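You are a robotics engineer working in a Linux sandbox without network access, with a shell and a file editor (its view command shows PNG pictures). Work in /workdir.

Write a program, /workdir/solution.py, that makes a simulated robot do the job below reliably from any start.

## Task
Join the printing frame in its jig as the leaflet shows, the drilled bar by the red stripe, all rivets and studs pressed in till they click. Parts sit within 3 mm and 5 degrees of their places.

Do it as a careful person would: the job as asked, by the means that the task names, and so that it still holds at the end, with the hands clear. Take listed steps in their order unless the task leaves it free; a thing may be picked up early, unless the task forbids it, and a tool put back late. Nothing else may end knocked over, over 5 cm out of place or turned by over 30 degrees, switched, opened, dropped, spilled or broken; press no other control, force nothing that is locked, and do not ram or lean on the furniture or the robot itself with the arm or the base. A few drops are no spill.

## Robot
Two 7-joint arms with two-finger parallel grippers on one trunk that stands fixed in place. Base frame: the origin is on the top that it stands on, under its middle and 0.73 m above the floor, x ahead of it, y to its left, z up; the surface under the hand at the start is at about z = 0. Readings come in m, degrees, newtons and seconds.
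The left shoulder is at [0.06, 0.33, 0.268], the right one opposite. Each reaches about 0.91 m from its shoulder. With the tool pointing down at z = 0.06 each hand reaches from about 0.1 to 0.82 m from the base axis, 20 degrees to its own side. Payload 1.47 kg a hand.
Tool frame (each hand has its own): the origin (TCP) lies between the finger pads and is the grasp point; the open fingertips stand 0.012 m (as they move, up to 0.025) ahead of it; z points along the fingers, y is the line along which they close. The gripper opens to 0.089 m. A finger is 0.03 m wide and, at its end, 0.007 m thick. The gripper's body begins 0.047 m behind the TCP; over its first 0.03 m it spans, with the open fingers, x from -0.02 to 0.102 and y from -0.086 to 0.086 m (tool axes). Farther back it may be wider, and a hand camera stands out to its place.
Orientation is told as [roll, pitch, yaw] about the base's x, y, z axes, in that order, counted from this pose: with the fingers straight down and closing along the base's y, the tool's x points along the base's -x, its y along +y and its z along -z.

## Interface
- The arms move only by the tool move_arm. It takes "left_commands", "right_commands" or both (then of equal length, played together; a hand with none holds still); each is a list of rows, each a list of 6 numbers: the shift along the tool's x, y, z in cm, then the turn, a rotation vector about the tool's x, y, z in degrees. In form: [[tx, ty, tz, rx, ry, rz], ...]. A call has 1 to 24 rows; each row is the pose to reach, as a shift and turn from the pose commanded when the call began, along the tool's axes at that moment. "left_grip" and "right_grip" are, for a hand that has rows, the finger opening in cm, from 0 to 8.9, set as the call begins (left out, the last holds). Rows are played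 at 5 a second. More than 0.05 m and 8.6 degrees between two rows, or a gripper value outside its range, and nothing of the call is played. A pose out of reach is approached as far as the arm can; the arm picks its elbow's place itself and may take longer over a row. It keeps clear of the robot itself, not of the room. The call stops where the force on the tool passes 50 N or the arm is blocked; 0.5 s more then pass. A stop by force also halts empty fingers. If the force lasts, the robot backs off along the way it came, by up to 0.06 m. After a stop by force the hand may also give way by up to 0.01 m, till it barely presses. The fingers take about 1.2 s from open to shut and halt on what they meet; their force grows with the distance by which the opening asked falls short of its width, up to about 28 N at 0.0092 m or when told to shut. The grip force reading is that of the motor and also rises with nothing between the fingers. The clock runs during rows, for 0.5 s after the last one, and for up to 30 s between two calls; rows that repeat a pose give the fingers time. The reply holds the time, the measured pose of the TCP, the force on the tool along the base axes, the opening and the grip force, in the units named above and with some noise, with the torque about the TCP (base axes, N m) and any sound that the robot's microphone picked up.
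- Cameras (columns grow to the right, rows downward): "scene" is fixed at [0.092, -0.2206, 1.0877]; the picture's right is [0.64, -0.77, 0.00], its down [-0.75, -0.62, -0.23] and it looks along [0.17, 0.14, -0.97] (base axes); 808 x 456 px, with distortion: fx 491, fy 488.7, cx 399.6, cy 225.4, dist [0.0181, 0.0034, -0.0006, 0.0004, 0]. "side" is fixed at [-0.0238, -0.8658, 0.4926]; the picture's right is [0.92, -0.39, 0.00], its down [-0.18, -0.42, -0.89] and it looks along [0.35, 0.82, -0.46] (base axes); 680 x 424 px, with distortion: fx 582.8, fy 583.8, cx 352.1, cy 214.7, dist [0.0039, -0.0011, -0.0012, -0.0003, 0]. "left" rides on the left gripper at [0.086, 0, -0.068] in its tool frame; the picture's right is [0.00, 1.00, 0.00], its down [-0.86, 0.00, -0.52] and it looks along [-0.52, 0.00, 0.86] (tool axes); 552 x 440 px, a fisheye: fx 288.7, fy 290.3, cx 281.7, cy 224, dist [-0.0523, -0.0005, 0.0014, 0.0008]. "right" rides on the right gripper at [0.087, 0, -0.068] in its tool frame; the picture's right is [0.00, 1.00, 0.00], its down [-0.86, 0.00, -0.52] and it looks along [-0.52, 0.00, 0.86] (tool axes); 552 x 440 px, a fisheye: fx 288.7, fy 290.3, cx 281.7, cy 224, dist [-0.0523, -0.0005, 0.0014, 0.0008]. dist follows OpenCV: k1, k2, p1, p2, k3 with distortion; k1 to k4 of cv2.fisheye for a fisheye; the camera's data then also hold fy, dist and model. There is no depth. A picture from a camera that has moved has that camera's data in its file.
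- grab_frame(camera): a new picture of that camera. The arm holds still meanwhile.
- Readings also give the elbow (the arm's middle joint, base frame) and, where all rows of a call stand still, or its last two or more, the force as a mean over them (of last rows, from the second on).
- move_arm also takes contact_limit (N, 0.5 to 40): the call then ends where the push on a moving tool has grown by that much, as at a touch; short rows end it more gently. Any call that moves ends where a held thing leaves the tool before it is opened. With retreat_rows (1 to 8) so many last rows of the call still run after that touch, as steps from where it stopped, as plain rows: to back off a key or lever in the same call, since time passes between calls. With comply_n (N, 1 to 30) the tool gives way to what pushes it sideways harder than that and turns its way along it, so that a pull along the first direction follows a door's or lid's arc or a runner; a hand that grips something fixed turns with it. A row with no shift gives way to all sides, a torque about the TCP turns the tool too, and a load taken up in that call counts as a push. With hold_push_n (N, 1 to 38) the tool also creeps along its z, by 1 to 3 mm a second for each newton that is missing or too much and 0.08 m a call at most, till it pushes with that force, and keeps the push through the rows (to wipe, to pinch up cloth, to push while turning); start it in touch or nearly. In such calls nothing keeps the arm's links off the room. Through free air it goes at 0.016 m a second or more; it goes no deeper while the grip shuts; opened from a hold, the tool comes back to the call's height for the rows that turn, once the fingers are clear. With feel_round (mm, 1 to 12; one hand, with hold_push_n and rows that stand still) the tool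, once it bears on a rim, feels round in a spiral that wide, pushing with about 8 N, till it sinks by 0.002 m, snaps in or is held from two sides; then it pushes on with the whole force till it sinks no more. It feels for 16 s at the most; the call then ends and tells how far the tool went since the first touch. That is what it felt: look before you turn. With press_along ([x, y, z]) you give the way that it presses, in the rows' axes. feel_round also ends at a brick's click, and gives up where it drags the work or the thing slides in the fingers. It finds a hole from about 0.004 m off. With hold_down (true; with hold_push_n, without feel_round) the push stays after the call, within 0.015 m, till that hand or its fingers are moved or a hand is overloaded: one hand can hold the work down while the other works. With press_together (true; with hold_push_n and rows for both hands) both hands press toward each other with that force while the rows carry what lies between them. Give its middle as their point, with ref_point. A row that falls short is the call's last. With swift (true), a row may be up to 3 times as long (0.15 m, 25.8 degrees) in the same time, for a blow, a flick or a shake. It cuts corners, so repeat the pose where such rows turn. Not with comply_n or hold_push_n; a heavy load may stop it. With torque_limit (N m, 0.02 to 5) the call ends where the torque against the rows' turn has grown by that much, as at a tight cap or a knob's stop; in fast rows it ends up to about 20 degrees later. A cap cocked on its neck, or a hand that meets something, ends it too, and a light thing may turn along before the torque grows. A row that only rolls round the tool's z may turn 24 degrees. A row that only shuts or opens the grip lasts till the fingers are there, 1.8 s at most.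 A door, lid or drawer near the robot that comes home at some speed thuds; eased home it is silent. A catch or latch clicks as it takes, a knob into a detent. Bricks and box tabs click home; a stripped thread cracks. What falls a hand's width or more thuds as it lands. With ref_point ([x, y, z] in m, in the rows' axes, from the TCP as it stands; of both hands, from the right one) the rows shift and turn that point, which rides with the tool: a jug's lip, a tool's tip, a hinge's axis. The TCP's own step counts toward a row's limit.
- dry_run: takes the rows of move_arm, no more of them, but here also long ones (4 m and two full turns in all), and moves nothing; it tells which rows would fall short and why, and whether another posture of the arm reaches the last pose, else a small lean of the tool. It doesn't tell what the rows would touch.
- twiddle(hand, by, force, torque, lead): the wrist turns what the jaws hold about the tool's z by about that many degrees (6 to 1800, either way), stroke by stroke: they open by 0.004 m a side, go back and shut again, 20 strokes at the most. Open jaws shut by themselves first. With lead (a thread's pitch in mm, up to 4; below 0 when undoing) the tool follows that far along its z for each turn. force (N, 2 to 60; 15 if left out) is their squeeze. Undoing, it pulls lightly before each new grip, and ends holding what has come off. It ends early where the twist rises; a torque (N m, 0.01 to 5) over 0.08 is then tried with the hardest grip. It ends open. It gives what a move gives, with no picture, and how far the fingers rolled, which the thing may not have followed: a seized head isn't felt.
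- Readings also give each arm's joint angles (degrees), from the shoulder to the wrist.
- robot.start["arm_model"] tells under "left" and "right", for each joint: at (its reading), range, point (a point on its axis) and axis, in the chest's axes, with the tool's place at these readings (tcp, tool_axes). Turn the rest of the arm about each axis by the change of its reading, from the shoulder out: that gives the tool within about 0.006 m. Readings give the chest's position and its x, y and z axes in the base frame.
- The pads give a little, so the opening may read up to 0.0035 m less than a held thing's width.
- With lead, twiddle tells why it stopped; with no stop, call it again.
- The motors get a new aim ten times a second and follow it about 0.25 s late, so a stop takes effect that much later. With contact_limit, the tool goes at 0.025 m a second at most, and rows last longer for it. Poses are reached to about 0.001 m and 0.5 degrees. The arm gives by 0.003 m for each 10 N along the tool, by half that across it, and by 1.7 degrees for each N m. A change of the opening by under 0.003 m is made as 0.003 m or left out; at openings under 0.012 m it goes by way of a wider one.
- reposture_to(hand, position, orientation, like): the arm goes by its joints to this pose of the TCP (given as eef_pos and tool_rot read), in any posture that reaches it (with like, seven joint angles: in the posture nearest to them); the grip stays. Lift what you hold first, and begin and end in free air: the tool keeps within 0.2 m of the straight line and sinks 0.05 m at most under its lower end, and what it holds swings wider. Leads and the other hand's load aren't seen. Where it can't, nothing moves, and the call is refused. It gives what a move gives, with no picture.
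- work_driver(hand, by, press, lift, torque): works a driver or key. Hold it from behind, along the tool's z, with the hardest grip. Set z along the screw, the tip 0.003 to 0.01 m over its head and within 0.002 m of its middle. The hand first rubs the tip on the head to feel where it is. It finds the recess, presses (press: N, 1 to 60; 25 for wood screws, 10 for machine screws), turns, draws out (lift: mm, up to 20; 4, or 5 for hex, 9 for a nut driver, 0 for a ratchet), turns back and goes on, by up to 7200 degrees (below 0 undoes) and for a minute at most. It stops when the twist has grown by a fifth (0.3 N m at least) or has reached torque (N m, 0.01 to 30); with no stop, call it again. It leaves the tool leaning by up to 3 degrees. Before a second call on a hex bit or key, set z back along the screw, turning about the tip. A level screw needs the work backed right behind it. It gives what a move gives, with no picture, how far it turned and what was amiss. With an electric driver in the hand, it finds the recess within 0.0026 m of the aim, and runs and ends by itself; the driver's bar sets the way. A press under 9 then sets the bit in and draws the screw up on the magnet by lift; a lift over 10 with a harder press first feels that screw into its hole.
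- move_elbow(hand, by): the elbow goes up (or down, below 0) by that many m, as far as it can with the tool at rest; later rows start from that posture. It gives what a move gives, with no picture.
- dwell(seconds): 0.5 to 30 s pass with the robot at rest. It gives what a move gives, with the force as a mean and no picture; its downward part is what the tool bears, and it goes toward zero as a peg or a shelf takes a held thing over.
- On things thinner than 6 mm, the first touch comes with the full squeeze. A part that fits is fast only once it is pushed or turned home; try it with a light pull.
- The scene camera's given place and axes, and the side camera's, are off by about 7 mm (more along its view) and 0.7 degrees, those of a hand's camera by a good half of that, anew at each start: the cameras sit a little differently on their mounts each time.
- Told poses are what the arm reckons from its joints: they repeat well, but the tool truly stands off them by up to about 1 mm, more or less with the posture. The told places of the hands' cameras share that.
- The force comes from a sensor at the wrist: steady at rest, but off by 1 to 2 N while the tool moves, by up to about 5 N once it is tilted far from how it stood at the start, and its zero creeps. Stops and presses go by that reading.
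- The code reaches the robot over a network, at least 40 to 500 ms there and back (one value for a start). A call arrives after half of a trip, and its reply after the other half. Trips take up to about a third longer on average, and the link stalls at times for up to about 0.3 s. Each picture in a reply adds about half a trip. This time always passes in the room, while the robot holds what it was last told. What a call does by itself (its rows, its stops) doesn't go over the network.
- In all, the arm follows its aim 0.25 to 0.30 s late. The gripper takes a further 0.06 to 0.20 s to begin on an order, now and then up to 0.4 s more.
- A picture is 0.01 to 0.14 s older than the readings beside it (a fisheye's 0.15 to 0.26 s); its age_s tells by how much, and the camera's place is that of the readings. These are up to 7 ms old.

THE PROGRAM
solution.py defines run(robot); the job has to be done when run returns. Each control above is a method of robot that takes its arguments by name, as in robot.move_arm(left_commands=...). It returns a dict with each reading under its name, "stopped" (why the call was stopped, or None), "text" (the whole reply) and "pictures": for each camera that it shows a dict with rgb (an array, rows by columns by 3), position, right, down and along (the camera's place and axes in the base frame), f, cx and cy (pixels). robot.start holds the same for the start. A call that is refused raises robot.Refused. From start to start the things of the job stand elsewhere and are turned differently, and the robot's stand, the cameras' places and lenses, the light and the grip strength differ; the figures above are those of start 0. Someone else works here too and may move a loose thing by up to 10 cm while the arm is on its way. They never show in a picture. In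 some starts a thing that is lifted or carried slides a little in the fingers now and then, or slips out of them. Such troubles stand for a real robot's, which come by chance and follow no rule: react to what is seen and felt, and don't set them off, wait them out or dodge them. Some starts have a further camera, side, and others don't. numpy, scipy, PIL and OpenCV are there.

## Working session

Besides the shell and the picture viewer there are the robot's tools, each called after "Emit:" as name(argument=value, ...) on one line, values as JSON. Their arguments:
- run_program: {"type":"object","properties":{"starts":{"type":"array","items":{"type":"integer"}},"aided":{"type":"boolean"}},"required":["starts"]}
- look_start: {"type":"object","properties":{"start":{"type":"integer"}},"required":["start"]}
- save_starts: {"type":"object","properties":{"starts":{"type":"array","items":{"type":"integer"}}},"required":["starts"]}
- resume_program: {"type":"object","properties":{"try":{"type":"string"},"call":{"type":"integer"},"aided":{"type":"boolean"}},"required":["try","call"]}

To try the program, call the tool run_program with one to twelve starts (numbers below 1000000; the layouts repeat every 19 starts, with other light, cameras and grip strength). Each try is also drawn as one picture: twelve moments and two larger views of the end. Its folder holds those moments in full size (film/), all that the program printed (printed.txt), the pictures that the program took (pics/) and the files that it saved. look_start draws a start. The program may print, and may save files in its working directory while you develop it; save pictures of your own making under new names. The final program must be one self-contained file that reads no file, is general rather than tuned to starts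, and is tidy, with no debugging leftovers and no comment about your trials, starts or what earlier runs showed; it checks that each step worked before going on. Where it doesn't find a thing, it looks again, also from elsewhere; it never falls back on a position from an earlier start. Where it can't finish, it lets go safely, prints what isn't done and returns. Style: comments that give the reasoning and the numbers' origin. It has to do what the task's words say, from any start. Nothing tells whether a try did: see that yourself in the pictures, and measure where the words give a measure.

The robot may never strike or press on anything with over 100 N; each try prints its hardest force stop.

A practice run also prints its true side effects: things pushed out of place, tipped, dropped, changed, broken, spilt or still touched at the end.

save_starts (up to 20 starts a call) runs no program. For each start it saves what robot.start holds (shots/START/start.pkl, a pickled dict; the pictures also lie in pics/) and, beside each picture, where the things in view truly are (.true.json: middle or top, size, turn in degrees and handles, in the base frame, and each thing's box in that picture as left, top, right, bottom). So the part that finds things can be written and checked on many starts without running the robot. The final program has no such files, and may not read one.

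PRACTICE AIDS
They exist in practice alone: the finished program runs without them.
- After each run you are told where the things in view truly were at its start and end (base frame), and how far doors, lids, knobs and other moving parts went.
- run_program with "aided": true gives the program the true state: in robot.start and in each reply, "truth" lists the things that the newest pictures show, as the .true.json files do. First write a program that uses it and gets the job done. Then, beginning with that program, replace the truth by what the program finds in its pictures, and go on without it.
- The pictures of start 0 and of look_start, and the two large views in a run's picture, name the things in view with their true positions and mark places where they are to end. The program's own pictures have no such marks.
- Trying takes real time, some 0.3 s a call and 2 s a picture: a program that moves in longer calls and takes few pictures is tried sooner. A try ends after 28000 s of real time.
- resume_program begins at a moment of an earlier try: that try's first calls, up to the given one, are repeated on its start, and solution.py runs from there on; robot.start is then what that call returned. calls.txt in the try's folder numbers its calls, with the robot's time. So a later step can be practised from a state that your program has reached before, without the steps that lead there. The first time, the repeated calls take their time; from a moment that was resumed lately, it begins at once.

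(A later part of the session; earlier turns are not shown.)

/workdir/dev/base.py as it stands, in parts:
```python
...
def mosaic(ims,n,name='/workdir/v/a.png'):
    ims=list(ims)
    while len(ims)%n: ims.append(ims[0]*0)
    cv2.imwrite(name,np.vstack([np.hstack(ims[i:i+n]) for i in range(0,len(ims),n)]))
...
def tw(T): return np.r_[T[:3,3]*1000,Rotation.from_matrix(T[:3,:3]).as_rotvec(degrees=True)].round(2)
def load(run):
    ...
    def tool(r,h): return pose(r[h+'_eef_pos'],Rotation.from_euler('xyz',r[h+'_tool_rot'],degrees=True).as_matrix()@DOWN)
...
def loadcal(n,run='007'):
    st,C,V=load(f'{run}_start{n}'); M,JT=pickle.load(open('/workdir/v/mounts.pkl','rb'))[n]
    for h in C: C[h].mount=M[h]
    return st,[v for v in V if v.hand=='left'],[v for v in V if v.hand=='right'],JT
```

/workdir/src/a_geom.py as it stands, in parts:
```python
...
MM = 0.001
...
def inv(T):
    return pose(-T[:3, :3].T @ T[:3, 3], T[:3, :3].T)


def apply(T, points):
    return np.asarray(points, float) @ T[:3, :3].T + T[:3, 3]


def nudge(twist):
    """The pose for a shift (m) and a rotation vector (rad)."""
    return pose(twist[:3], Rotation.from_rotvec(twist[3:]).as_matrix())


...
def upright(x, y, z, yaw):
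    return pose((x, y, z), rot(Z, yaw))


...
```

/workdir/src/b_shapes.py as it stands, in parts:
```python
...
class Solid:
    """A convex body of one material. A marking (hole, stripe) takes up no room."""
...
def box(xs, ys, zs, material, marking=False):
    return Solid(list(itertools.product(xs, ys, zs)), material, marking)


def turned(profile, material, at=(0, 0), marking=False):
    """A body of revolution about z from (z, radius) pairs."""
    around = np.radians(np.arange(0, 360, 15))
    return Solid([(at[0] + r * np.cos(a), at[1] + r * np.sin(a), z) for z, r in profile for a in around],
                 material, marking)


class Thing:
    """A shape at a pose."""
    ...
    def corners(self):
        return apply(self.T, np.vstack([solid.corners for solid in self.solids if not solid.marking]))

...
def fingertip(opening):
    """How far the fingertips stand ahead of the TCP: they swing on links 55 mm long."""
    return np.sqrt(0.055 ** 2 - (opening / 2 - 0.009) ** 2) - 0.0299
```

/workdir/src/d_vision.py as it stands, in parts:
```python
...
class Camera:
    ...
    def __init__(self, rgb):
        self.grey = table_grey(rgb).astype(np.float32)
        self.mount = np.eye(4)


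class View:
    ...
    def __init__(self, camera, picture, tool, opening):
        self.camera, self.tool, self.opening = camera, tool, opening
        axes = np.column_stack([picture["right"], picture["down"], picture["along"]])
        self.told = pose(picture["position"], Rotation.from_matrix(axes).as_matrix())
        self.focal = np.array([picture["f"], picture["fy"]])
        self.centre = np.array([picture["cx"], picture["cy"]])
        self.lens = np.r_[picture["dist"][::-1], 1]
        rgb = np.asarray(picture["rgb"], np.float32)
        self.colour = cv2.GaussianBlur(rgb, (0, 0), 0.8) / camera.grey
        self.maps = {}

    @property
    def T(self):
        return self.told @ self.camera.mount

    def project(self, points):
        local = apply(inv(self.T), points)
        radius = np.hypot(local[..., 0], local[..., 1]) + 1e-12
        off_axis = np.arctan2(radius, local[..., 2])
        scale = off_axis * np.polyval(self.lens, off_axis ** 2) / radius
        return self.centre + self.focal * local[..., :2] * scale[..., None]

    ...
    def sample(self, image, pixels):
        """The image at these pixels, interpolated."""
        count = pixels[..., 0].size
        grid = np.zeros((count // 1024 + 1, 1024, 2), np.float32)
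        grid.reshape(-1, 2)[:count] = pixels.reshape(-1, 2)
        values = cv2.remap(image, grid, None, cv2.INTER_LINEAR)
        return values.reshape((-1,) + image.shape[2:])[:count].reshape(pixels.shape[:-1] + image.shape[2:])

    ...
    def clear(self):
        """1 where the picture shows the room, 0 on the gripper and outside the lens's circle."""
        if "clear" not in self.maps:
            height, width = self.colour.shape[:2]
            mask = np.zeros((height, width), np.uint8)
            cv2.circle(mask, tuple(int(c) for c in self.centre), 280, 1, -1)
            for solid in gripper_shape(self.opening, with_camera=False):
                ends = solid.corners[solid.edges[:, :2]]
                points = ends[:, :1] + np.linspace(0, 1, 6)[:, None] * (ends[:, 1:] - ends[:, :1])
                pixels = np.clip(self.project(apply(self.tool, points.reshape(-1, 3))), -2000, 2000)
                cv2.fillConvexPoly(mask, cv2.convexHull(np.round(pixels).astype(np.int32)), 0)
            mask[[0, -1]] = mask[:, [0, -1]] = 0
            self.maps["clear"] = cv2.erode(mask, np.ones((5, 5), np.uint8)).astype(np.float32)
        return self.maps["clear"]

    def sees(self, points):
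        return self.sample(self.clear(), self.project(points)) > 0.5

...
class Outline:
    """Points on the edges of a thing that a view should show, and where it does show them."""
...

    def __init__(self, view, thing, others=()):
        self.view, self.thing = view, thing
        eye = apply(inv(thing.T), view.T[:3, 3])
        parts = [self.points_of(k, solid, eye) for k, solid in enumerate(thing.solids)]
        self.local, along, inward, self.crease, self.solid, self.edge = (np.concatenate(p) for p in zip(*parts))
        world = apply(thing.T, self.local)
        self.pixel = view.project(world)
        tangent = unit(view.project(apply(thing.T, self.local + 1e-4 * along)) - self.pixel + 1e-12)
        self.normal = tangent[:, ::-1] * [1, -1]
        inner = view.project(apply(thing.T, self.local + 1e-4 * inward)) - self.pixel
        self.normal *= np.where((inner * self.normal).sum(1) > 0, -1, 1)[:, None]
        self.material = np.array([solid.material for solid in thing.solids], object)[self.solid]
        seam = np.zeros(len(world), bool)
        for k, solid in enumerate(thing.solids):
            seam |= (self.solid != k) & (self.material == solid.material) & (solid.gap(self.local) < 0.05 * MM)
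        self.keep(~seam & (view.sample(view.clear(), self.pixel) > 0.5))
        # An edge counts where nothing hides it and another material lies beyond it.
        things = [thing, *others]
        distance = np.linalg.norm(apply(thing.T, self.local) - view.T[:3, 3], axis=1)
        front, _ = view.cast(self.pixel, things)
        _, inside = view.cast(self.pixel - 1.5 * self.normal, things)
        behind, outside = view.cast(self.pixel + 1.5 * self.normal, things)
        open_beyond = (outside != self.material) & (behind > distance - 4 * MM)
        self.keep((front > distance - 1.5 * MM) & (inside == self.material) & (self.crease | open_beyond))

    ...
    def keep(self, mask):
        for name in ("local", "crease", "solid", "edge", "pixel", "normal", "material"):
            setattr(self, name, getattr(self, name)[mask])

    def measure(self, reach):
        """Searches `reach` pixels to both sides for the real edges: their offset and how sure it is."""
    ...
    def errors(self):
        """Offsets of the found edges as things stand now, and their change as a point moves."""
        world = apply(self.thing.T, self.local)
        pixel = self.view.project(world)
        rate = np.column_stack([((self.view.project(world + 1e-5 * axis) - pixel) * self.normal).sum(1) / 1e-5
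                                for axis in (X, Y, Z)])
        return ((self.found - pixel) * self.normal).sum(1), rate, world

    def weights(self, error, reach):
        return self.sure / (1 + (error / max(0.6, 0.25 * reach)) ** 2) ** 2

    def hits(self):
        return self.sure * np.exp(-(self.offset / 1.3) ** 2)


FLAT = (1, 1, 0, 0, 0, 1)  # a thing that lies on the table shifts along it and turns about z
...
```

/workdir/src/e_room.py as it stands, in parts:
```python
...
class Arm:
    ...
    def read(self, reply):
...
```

View /workdir/v/a.png

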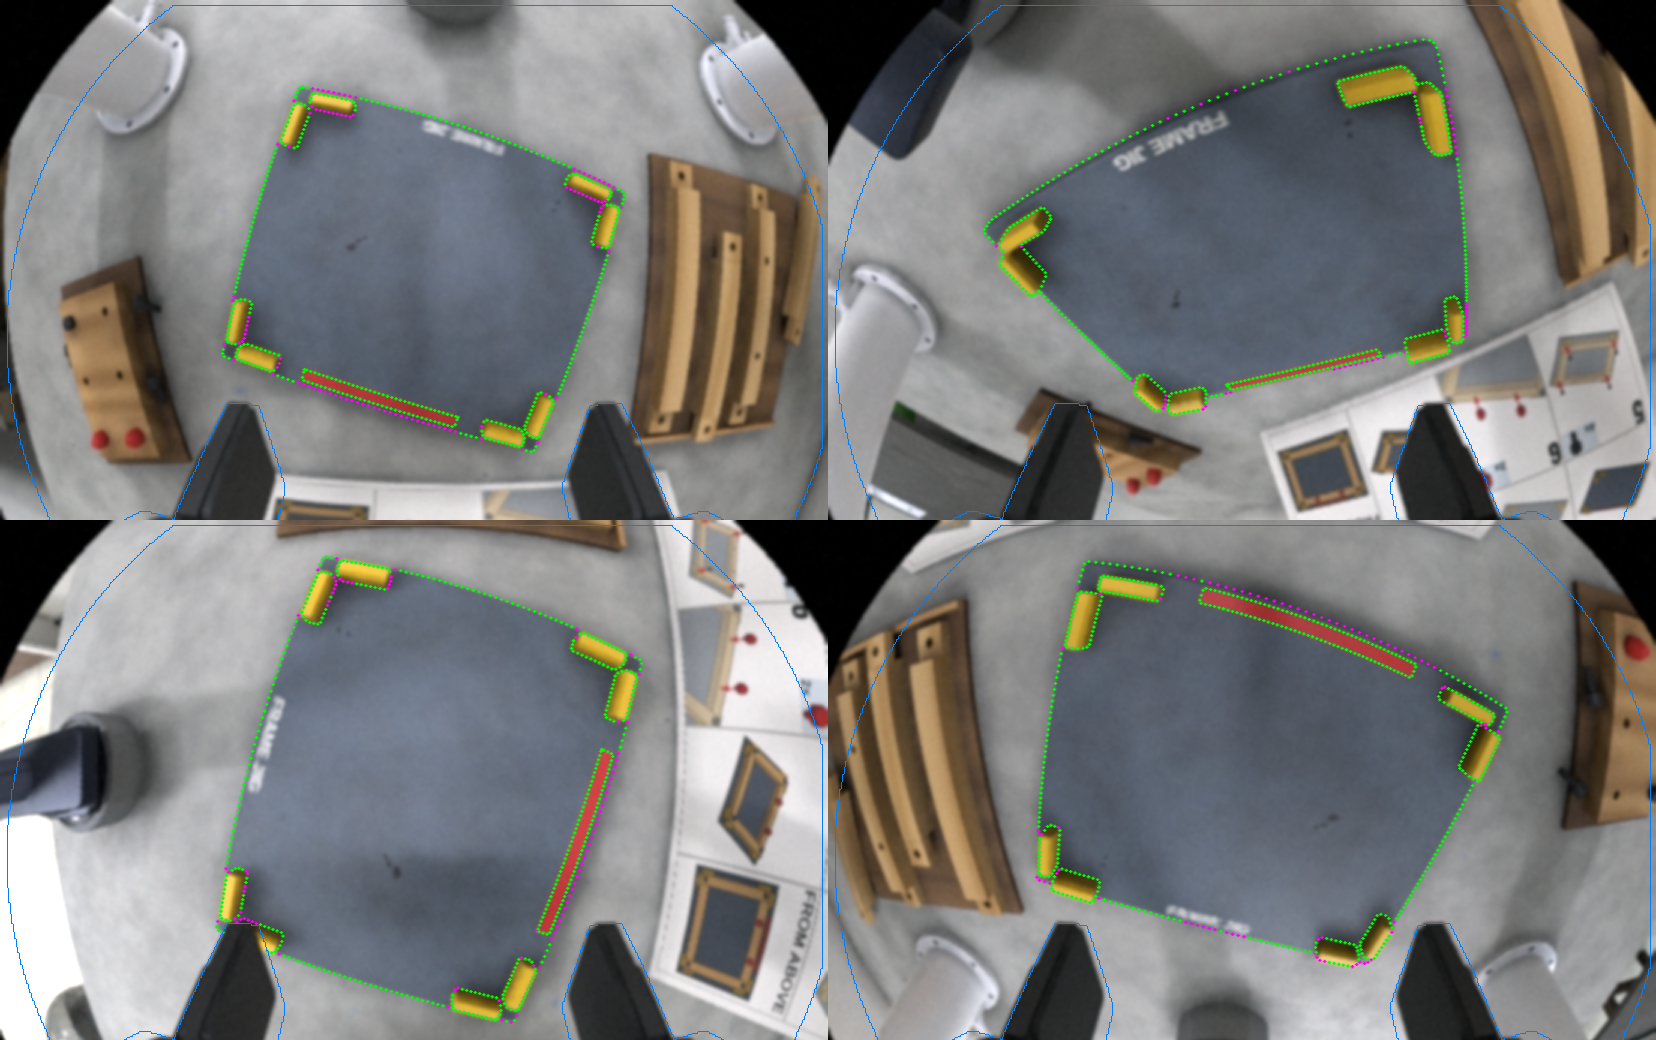

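```bash
cd /workdir && cat > dev/t6.py <<'E'
exec(open('/workdir/dev/base.py').read())
st,L,R,JT=loadcal(17); ims=[]
for v in (R[-3],R[-2],R[-1]):
    v.maps.clear(); k=4
    im=np.clip(v.colour[:,:,::-1]**0.6*190,0,255).astype(np.uint8); im=cv2.resize(im,None,fx=k,fy=k,interpolation=cv2.INTER_CUBIC)
    half,tip=v.opening/2,fingertip(v.opening)
    for s in(-1,1):
        for x in(-.015,.015):
            for y in(0,0.007):
                for z in (0,0.01,0.02,0.03,0.04):
                    p=v.project(apply(v.tool,[x,s*(half+y),tip-z])); cv2.circle(im,tuple(np.round((p+.5)*k-.5).astype(int)),2,(0,255,0) if x>0 else (0,0,255),-1)
    ims.append(im[240*k:400*k,(130 if v is R[-3] else 200)*k:][:,:160*k]); print(v.opening)
mosaic(ims,3)
E
python3 dev/t6.py
```

```text
0.0887
0.0255
0.0155
```

View /workdir/v/a.png

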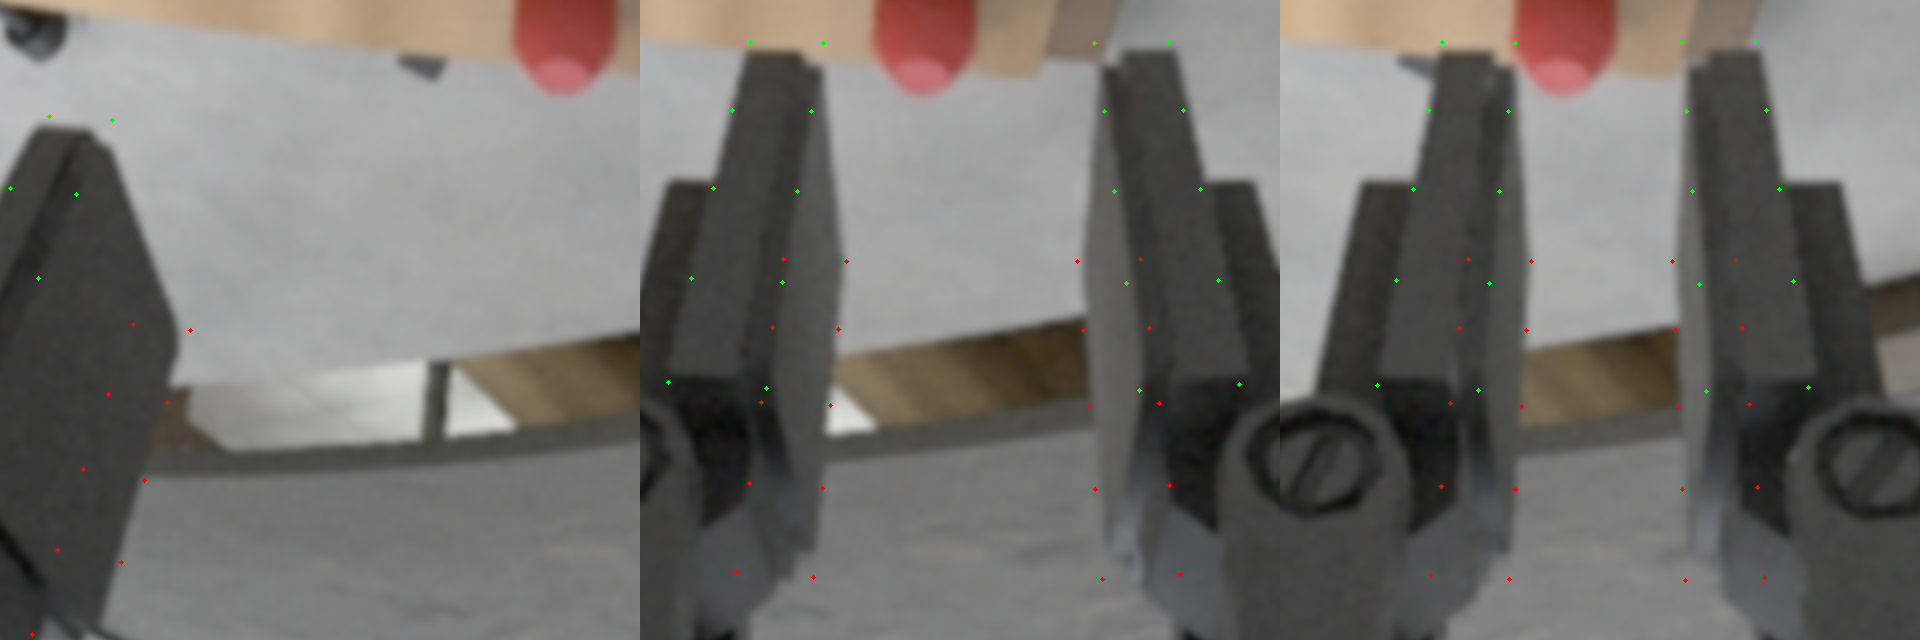

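```bash
cd /workdir && rm src/b2_parts.py && cat > src/bb_parts.py <<'E'


def finger_shape(opening, bx=15, px=14.5, bz=0, pz=1, y0=0, y1=2, y2=7, y3=12, rx=8, rz=14):
    half, tip = opening / 2 / MM, fingertip(opening) / MM
    solids = []
    for side in (-1, 1):
        solids.append(box((-px, px), (side * (half + y0), side * (half + y1)), (tip - 40, tip - pz), "black"))
        solids.append(box((-bx, bx), (side * (half + y1), side * (half + y2)), (tip - 30, tip - bz), "black"))
        solids.append(box((-rx, rx), (side * (half + y2), side * (half + y3)), (tip - 30, tip - rz), "black"))
    return solids


def gripper_shape(opening, with_camera=True):
    """The gripper in the tool's frame, from the manual's figures and the pictures of it."""
    half, tip = opening / 2 / MM, fingertip(opening) / MM
    solids = [Solid([(x, y, -47) for x in (-20, 20) for y in (-50, 50)]
                    + [(x, y, -77) for x in (-22, 22) for y in (-56, 56)]
                    + [(x, y, -150) for x in (-39, 39) for y in (-45, 45)], "gripper")]
    for side in (-1, 1):
        solids.append(box((-15, 15), (side * half, side * (half + 7)), (tip - 40, tip), "gripper"))
        solids.append(Solid([(x, side * (half + y), tip - z) for x in (-8, 8)
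                             for y, z in ((7, 14), (12, 14), (7, 40), (13, 40))], "gripper"))
        solids.append(Solid([(x, side * (half + y), tip - z) for x in (-16, 16)
                             for y, z in ((0, 40), (17, 39), (34, 56), (36, 66))]
                            + [(x, side * y, -70) for x in (-16, 16) for y in (10, 60)], "gripper"))
    if with_camera:
        solids.append(box((68, 110), (-18, 18), (-98, -50), "gripper"))
        solids.append(Solid([(x, y, z) for y in (-8, 8)
                             for x, z in ((30, -150), (30, -125), (80, -80), (100, -95))], "gripper"))
    return solids


# Sizes in mm, measured in calibrated pictures and by touch.
# The jig: its x runs along the long bars, and the red stripe lies toward +y. Eight yellow stops
# with a lead-in stand 1.3 mm clear of the frame, which is 260 x 210 mm.
PLATE = 12


def jig_shape():
    solids = [box((-149.7, 149.7), (-124.8, 124.8), (0, PLATE), "plate"),
              box((-70.2, 70.2), (111, 121.3), (PLATE, PLATE + 0.3), "red", True)]
    section = [(1.3, PLATE), (10.9, PLATE), (10.9, 30), (3.7, 30), (1.3, 26.3)]
    for i, j in itertools.product((-1, 1), repeat=2):
        solids.append(Solid([(i * x, j * (105 + y), z) for x in (93.5, 128.9) for y, z in section], "yellow"))
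        solids.append(Solid([(i * (130 + x), j * y, z) for y in (68.6, 103.8) for x, z in section], "yellow"))
    return solids


def hole(x, y, z):
    return turned([(z - 0.05, 4), (z + 0.05, 4)], "hole", (x, y), True)


def bar_shape(half, tongue_side, drilled=()):
    """A bar as it lies in the frame: 26 mm wide, 24 mm high, with a half lap at each end."""
    solids = [box((26.6 - half, half - 26.6), (-13, 13), (-12, 12), "wood")]
    for end in (-1, 1):
        faces = (tongue_side * 0.1, tongue_side * 12)
        solids.append(box((end * (half - 26.6), end * half), (-13, 13), faces, "wood"))
        solids += [hole(end * (half - 13), 0, z) for z in faces]
    return solids + [hole(x, 0, z) for x in drilled for z in (-12, 12)]


def pin_shape(material, R, H, ch, cr, r, L, tc=2, tr=1):
    return [turned([(0, R), (H - ch, R), (H, R - cr)], material), turned([(0, r), (tc - L, r), (-L, r - tr)], material)]


JIG = jig_shape()
BARS = {"drilled bar": bar_shape(130, -1, (-50, 50)), "plain bar": bar_shape(130, -1), "short bar": bar_shape(105, 1)}
BOARD_HOLES = [(x, y, 33) for x in (-30, 30) for y in (-65, 0, 65)]
RIVET_BOARD = [box((-70, 70), (-110, 110), (0, 9), "timber"), box((-50, 50), (-90, 90), (9, 33), "wood"),
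               *(hole(*at) for at in BOARD_HOLES)]
PINS = {"rivet": pin_shape("black", 8, 10, 1, 1, 3.5, 21), "stud": pin_shape("red", 10, 20, 8, 4, 3.5, 14)}
E
python3 - <<'E'
p='/workdir/src/d_vision.py'; s=open(p).read()
s=s.replace('''    def __init__(self, view, thing, others=()):
        self.view, self.thing = view, thing''','''    def __init__(self, view, thing, others=(), masked=True):
        self.view, self.thing = view, thing''')
s=s.replace("self.keep(~seam & (view.sample(view.clear(), self.pixel) > 0.5))","self.keep(~seam & (view.sees(world) | (not masked)))")
s=s.replace('''        if "clear" not in self.maps:
''','''        if self.masked_for is not self.camera.mount:
            self.masked_for = self.camera.mount
''')
s=s.replace('''        self.maps = {}
''','''        self.maps, self.masked_for = {}, None
''')
s=s.replace("        return self.told @ self.camera.mount","        return self.told @ self.camera.mount @ self.slip")
s=s.replace('''        self.focal = np.array(''','''        self.slip = np.eye(4)  # the arm's own error in this posture, where it has been found
        self.focal = np.array(''')
s+='''

def calibrate(camera, views, jig):
    """Finds how the camera sits on the hand, and the jig's pose, from pictures of the jig.

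    The fingers, which are in every picture, tell where the camera is; the jig, seen from several
    sides, tells how it is turned. Each picture may be off by the arm's own error.
    """
    spread = np.r_[[3 * MM] * 2, 5 * MM, [0.006] * 3, [1.0] * 6, np.tile([0.5 * MM] * 3 + [0.002] * 3, len(views))]
    total = np.zeros(len(spread))
    for reach in (16, 12, 8, 6, 4, 3, 3):
        outlines = []
        for k, view in enumerate(views):
            fingers = Thing("fingers", finger_shape(view.opening), view.tool)
            outlines += [(k, Outline(view, thing, masked=thing is jig).measure(reach)) for thing in (jig, fingers)]
        for _ in range(3):
            H, g = np.diag(1 / spread ** 2), -total / spread ** 2
            for k, outline in outlines:
                view, on_jig = outline.view, outline.thing is jig
                slip, view.slip = view.slip, view.slip if on_jig else np.eye(4)
                error, rate, world = outline.errors()
                turned_rate = rate @ view.T[:3, :3]
                J = np.zeros((len(error), len(spread)))
                J[:, :6] = -np.hstack([turned_rate, np.cross(apply(inv(view.T), world), turned_rate)])
                view.slip = slip
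                if on_jig:
                    rate = rate @ jig.T[:3, :3]
                    J[:, 6:12] = np.hstack([rate, np.cross(outline.local, rate)]) * FLAT
                    J[:, 12 + 6 * k:18 + 6 * k] = J[:, :6]
                weighted = J.T * outline.weights(error, reach)
                H, g = H + weighted @ J, g + weighted @ error
            change = np.linalg.solve(H, g)
            total += change
            camera.mount = camera.mount @ nudge(change[:6])
            jig.T = jig.T @ nudge(change[6:12])
            for k, view in enumerate(views):
                view.slip = view.slip @ nudge(change[12 + 6 * k:18 + 6 * k])
'''
open(p,'w').write(s)
E
cat > dev/t6.py <<'E'
exec(open('/workdir/dev/base.py').read())
fs0=finger_shape; par=dict(bx=15,px=14.5,bz=0,pz=1,y0=0,y1=2,y2=7,y3=12,rx=8,rz=14)
finger_shape=lambda o: fs0(o,**par)
def fingerfit(views,free,reach=3):
    H=np.eye(len(free))*1.0; g=np.zeros(len(free)); E=[]
    for v in views:
        base=fs0(v.opening,**par); D=[[(b.corners-a.corners)/0.01 for a,b in zip(base,fs0(v.opening,**{**par,k:par[k]+0.01}))] for k in free]
        v.slip=np.eye(4); o=Outline(v,Thing('f',base,v.tool),masked=False).measure(reach); e,rate,w=o.errors(); rl=rate@v.tool[:3,:3]; J=np.zeros((len(e),len(free)))
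        for si,s in enumerate(base):
            m=o.solid==si; i0,i1=s.edges[o.edge[m],0],s.edges[o.edge[m],1]
            f=(np.linalg.norm(o.local[m]-s.corners[i0],axis=1)/np.linalg.norm(s.corners[i1]-s.corners[i0],axis=1))[:,None]
            for k in range(len(free)): J[m,k]=((D[k][si][i0]*(1-f)+D[k][si][i1]*f)*rl[m]).sum(1)
        W=o.weights(e,reach); H+=(J.T*W)@J; g+=(J.T*W)@e; E+=list(o.hits())
    for k,x in zip(free,np.linalg.solve(H,g)): par[k]+=x
    print('%.2f'%np.mean(E),{k:round(float(x),2) for k,x in par.items()})
RS=[]
for n in (12,15,9,17):
    st,C,V=load(f'007_start{n}'); t=[t for t in st['truth'] if 'jig' in t['name']][0]
    for h in C: RS.append((n,h,C[h],[v for v in V if v.hand==h],t))
for it in range(3):
    allv=[];out={}
    for n,h,c,vs,t in RS:
        c.mount=np.eye(4)
        for v in vs: v.slip=np.eye(4)
        J=Thing('jig',JIG,upright(*t['centre'][:2],0,t['yaw'])); t0=time.time(); calibrate(c,vs[:5],J)
        if it!=1: print(n,h,tw(J.T)[[0,1,5]],tw(c.mount),'%.1fs'%(time.time()-t0),np.abs([tw(v.slip) for v in vs[:5]]).mean(0).round(2))
        allv+=vs[5:8]+vs[-2:]; out.setdefault(n,[{},J.T])[0][h]=c.mount
    for k in range(3): fingerfit(allv,['px','pz','bz','y0','y1','y2','y3','rx','rz'],(6,4,3)[k])
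pickle.dump(out,open('/workdir/v/mounts.pkl','wb'))
E
python3 dev/t6.py
```

```text
12 left [308.07 -10.26 -89.99] [ 2.08 -2.3  -5.18 -0.09  0.22  0.16] 0.5s [0.32 0.1  0.88 0.04 0.04 0.02]
12 right [308.06 -11.22 -89.98] [ 1.23  2.62  1.01 -0.18 -0.01 -0.02] 0.4s [0.21 0.17 1.07 0.05 0.04 0.02]
15 left [ 280.89  -33.12 -108.06] [ 0.59 -5.11  0.63 -0.26  0.02 -0.06] 0.4s [0.26 0.12 0.59 0.05 0.04 0.02]
15 right [ 282.29  -34.28 -107.83] [ 0.7   2.45 -1.2  -0.52 -0.02  0.07] 0.4s [0.33 0.2  1.09 0.06 0.09 0.03]
9 left [ 337.98   -9.14 -172.69] [-0.24  1.52  4.16  0.25  0.37 -0.16] 0.5s [0.15 0.16 1.1  0.07 0.04 0.03]
9 right [ 337.86   -9.47 -172.75] [-2.91  1.08  3.83 -0.26  0.22  0.05] 0.4s [0.07 0.13 1.21 0.07 0.04 0.01]
17 left [307.28 -10.89 -90.06] [3.41 1.3  1.28 0.19 0.34 0.34] 0.4s [0.12 0.23 1.14 0.04 0.03 0.03]
17 right [307.88 -11.23 -89.9 ] [ 1.19  4.25 10.46 -0.03 -0.22 -0.04] 0.4s [0.13 0.19 1.06 0.03 0.03 0.02]
0.42 {'bx': 15.0, 'px': 14.61, 'bz': 1.03, 'pz': 1.15, 'y0': 0.01, 'y1': 2.03, 'y2': 7.2, 'y3': 12.25, 'rx': 9.41, 'rz': 13.58}
0.54 {'bx': 15.0, 'px': 14.64, 'bz': 1.43, 'pz': 1.14, 'y0': 0.01, 'y1': 2.25, 'y2': 7.22, 'y3': 12.99, 'rx': 8.55, 'rz': 12.48}
0.57 {'bx': 15.0, 'px': 14.66, 'bz': 1.52, 'pz': 1.12, 'y0': 0.01, 'y1': 2.44, 'y2': 7.22, 'y3': 13.54, 'rx': 7.86, 'rz': 11.72}
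0.59 {'bx': 15.0, 'px': 14.66, 'bz': 1.64, 'pz': 1.23, 'y0': 0.02, 'y1': 2.81, 'y2': 7.25, 'y3': 13.82, 'rx': 7.5, 'rz': 11.36}
0.60 {'bx': 15.0, 'px': 14.69, 'bz': 1.64, 'pz': 1.22, 'y0': 0.02, 'y1': 3.19, 'y2': 7.26, 'y3': 13.86, 'rx': 7.46, 'rz': 11.32}
0.60 {'bx': 15.0, 'px': 14.7, 'bz': 1.65, 'pz': 1.21, 'y0': 0.02, 'y1': 3.44, 'y2': 7.27, 'y3': 13.86, 'rx': 7.45, 'rz': 11.32}
12 left [308.05 -10.31 -89.98] [ 2.04 -2.34 -5.42 -0.09  0.23  0.15] 0.4s [0.32 0.1  0.68 0.05 0.04 0.02]
12 right [308.04 -11.2  -90.01] [ 1.31  2.78  0.89 -0.15 -0.03 -0.  ] 0.4s [0.21 0.15 0.96 0.05 0.04 0.02]
15 left [ 280.87  -33.1  -108.01] [ 0.44 -4.85  0.55 -0.23  0.06 -0.1 ] 0.4s [0.25 0.06 0.51 0.06 0.04 0.02]
15 right [ 282.29  -34.22 -107.82] [ 0.69  2.49 -1.39 -0.5  -0.01  0.05] 0.4s [0.32 0.2  0.93 0.07 0.09 0.03]
9 left [ 337.98   -9.14 -172.67] [-0.32  1.87  4.12  0.28  0.39 -0.16] 0.4s [0.15 0.27 1.04 0.07 0.03 0.03]
9 right [ 337.84   -9.42 -172.73] [-2.99  1.09  3.62 -0.24  0.25  0.03] 0.4s [0.05 0.12 1.04 0.07 0.04 0.02]
17 left [307.27 -10.95 -90.06] [3.38 1.34 1.03 0.21 0.34 0.34] 0.4s [0.12 0.23 0.93 0.04 0.03 0.03]
17 right [307.84 -11.21 -90.  ] [ 1.26  4.18 10.22 -0.03 -0.24  0.07] 0.4s [0.1  0.18 0.85 0.03 0.02 0.02]
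0.60 {'bx': 15.0, 'px': 14.67, 'bz': 1.7, 'pz': 1.3, 'y0': 0.02, 'y1': 3.74, 'y2': 7.28, 'y3': 13.91, 'rx': 7.4, 'rz': 11.31}
0.60 {'bx': 15.0, 'px': 14.68, 'bz': 1.71, 'pz': 1.29, 'y0': 0.02, 'y1': 4.01, 'y2': 7.28, 'y3': 13.89, 'rx': 7.43, 'rz': 11.35}
0.60 {'bx': 15.0, 'px': 14.69, 'bz': 1.7, 'pz': 1.29, 'y0': 0.02, 'y1': 4.16, 'y2': 7.28, 'y3': 13.88, 'rx': 7.45, 'rz': 11.37}
```

```bash
cd /workdir && python3 - <<'E'
s=open('dev/t6.py').read()
s=s.replace("for it in range(3):","for it in range(5):").replace("if it!=1:","if it==4:").replace("np.abs([tw(v.slip) for v in vs[:5]]).mean(0).round(2))","np.mean([tw(v.slip) for v in vs[:5]],0).round(2))")
s=s.replace("        allv+=","        if it<4: c.mount=c.mount@nudge(np.mean([np.r_[tw(v.slip)[:3]/1000,np.radians(tw(v.slip)[3:])] for v in vs[:5]],0))\n        allv+=")
s=s.replace("for k in range(3): fingerfit(allv,['px','pz','bz','y0','y1','y2','y3','rx','rz'],(6,4,3)[k])","for k in range(3*(it<4)): fingerfit(allv,['px','bx','pz','bz','y0','y2','y3','rx','rz'],(6,4,3)[k])")
s=s.replace("y3=12,rx=8,rz=14","y3=13.9,rx=7.4,rz=11.3")
s+='''
ims=[]
for v in (RS[7][3][-4],RS[7][3][-2],RS[1][3][-1]):
    k=4; im=np.clip(v.colour[:,:,::-1]**0.6*190,0,255).astype(np.uint8); im=cv2.resize(im,None,fx=k,fy=k,interpolation=cv2.INTER_CUBIC)
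    o=Outline(v,Thing('f',finger_shape(v.opening),v.tool),masked=False).measure(3)
    for p,h in zip(o.pixel,o.hits()): cv2.circle(im,tuple(np.round((p+.5)*k-.5).astype(int)),2,(0,255,0) if h>0.4 else (0,0,255),-1)
    ims.append(im[240*k:400*k,(90 if v.opening>0.05 else 200)*k:][:,:160*k])
mosaic(ims,3)
'''
open('dev/t6.py','w').write(s)
E
python3 dev/t6.py | tail -10
```

```text
0.53 {'bx': 16.42, 'px': 13.86, 'bz': 3.16, 'pz': 2.03, 'y0': 0.12, 'y1': 2.0, 'y2': 6.97, 'y3': 13.92, 'rx': 8.32, 'rz': 12.32}
0.53 {'bx': 16.43, 'px': 13.84, 'bz': 3.19, 'pz': 2.04, 'y0': 0.12, 'y1': 2.0, 'y2': 6.97, 'y3': 13.91, 'rx': 8.36, 'rz': 12.36}
12 left [307.99 -10.56 -90.01] [ 2.1  -2.94 -6.59 -0.23  0.22  0.18] 0.4s [ 0.31  0.02  0.24 -0.01  0.04 -0.01]
12 right [307.99 -10.99 -90.01] [ 1.35  2.22 -0.35 -0.28 -0.05  0.  ] 0.4s [ 0.23  0.1   0.05 -0.02  0.02 -0.02]
15 left [ 280.84  -33.35 -108.02] [ 0.46 -5.38 -0.67 -0.37  0.05 -0.09] 0.4s [-0.27  0.02  0.52  0.01 -0.05  0.01]
15 right [ 282.21  -33.98 -107.83] [ 0.72  1.9  -2.6  -0.63 -0.02  0.07] 0.4s [ 0.03  0.11  0.02 -0.03 -0.01 -0.01]
9 left [ 337.92   -9.37 -172.66] [-0.36  1.34  2.87  0.16  0.4  -0.18] 0.4s [ 0.14 -0.28 -0.04  0.02  0.02  0.  ]
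9 right [ 337.81   -9.22 -172.72] [-3.01  0.51  2.42 -0.37  0.26  0.03] 0.4s [ 0.05  0.03 -0.08 -0.03  0.01  0.01]
17 left [307.2  -11.19 -90.07] [ 3.39  0.77 -0.18  0.08  0.34  0.34] 0.4s [ 0.07 -0.24  0.04  0.02  0.01  0.01]
17 right [307.79 -10.98 -90.  ] [ 1.27  3.65  8.95 -0.14 -0.25  0.07] 0.5s [ 0.05 -0.02  0.21 -0.01 -0.   -0.  ]
```

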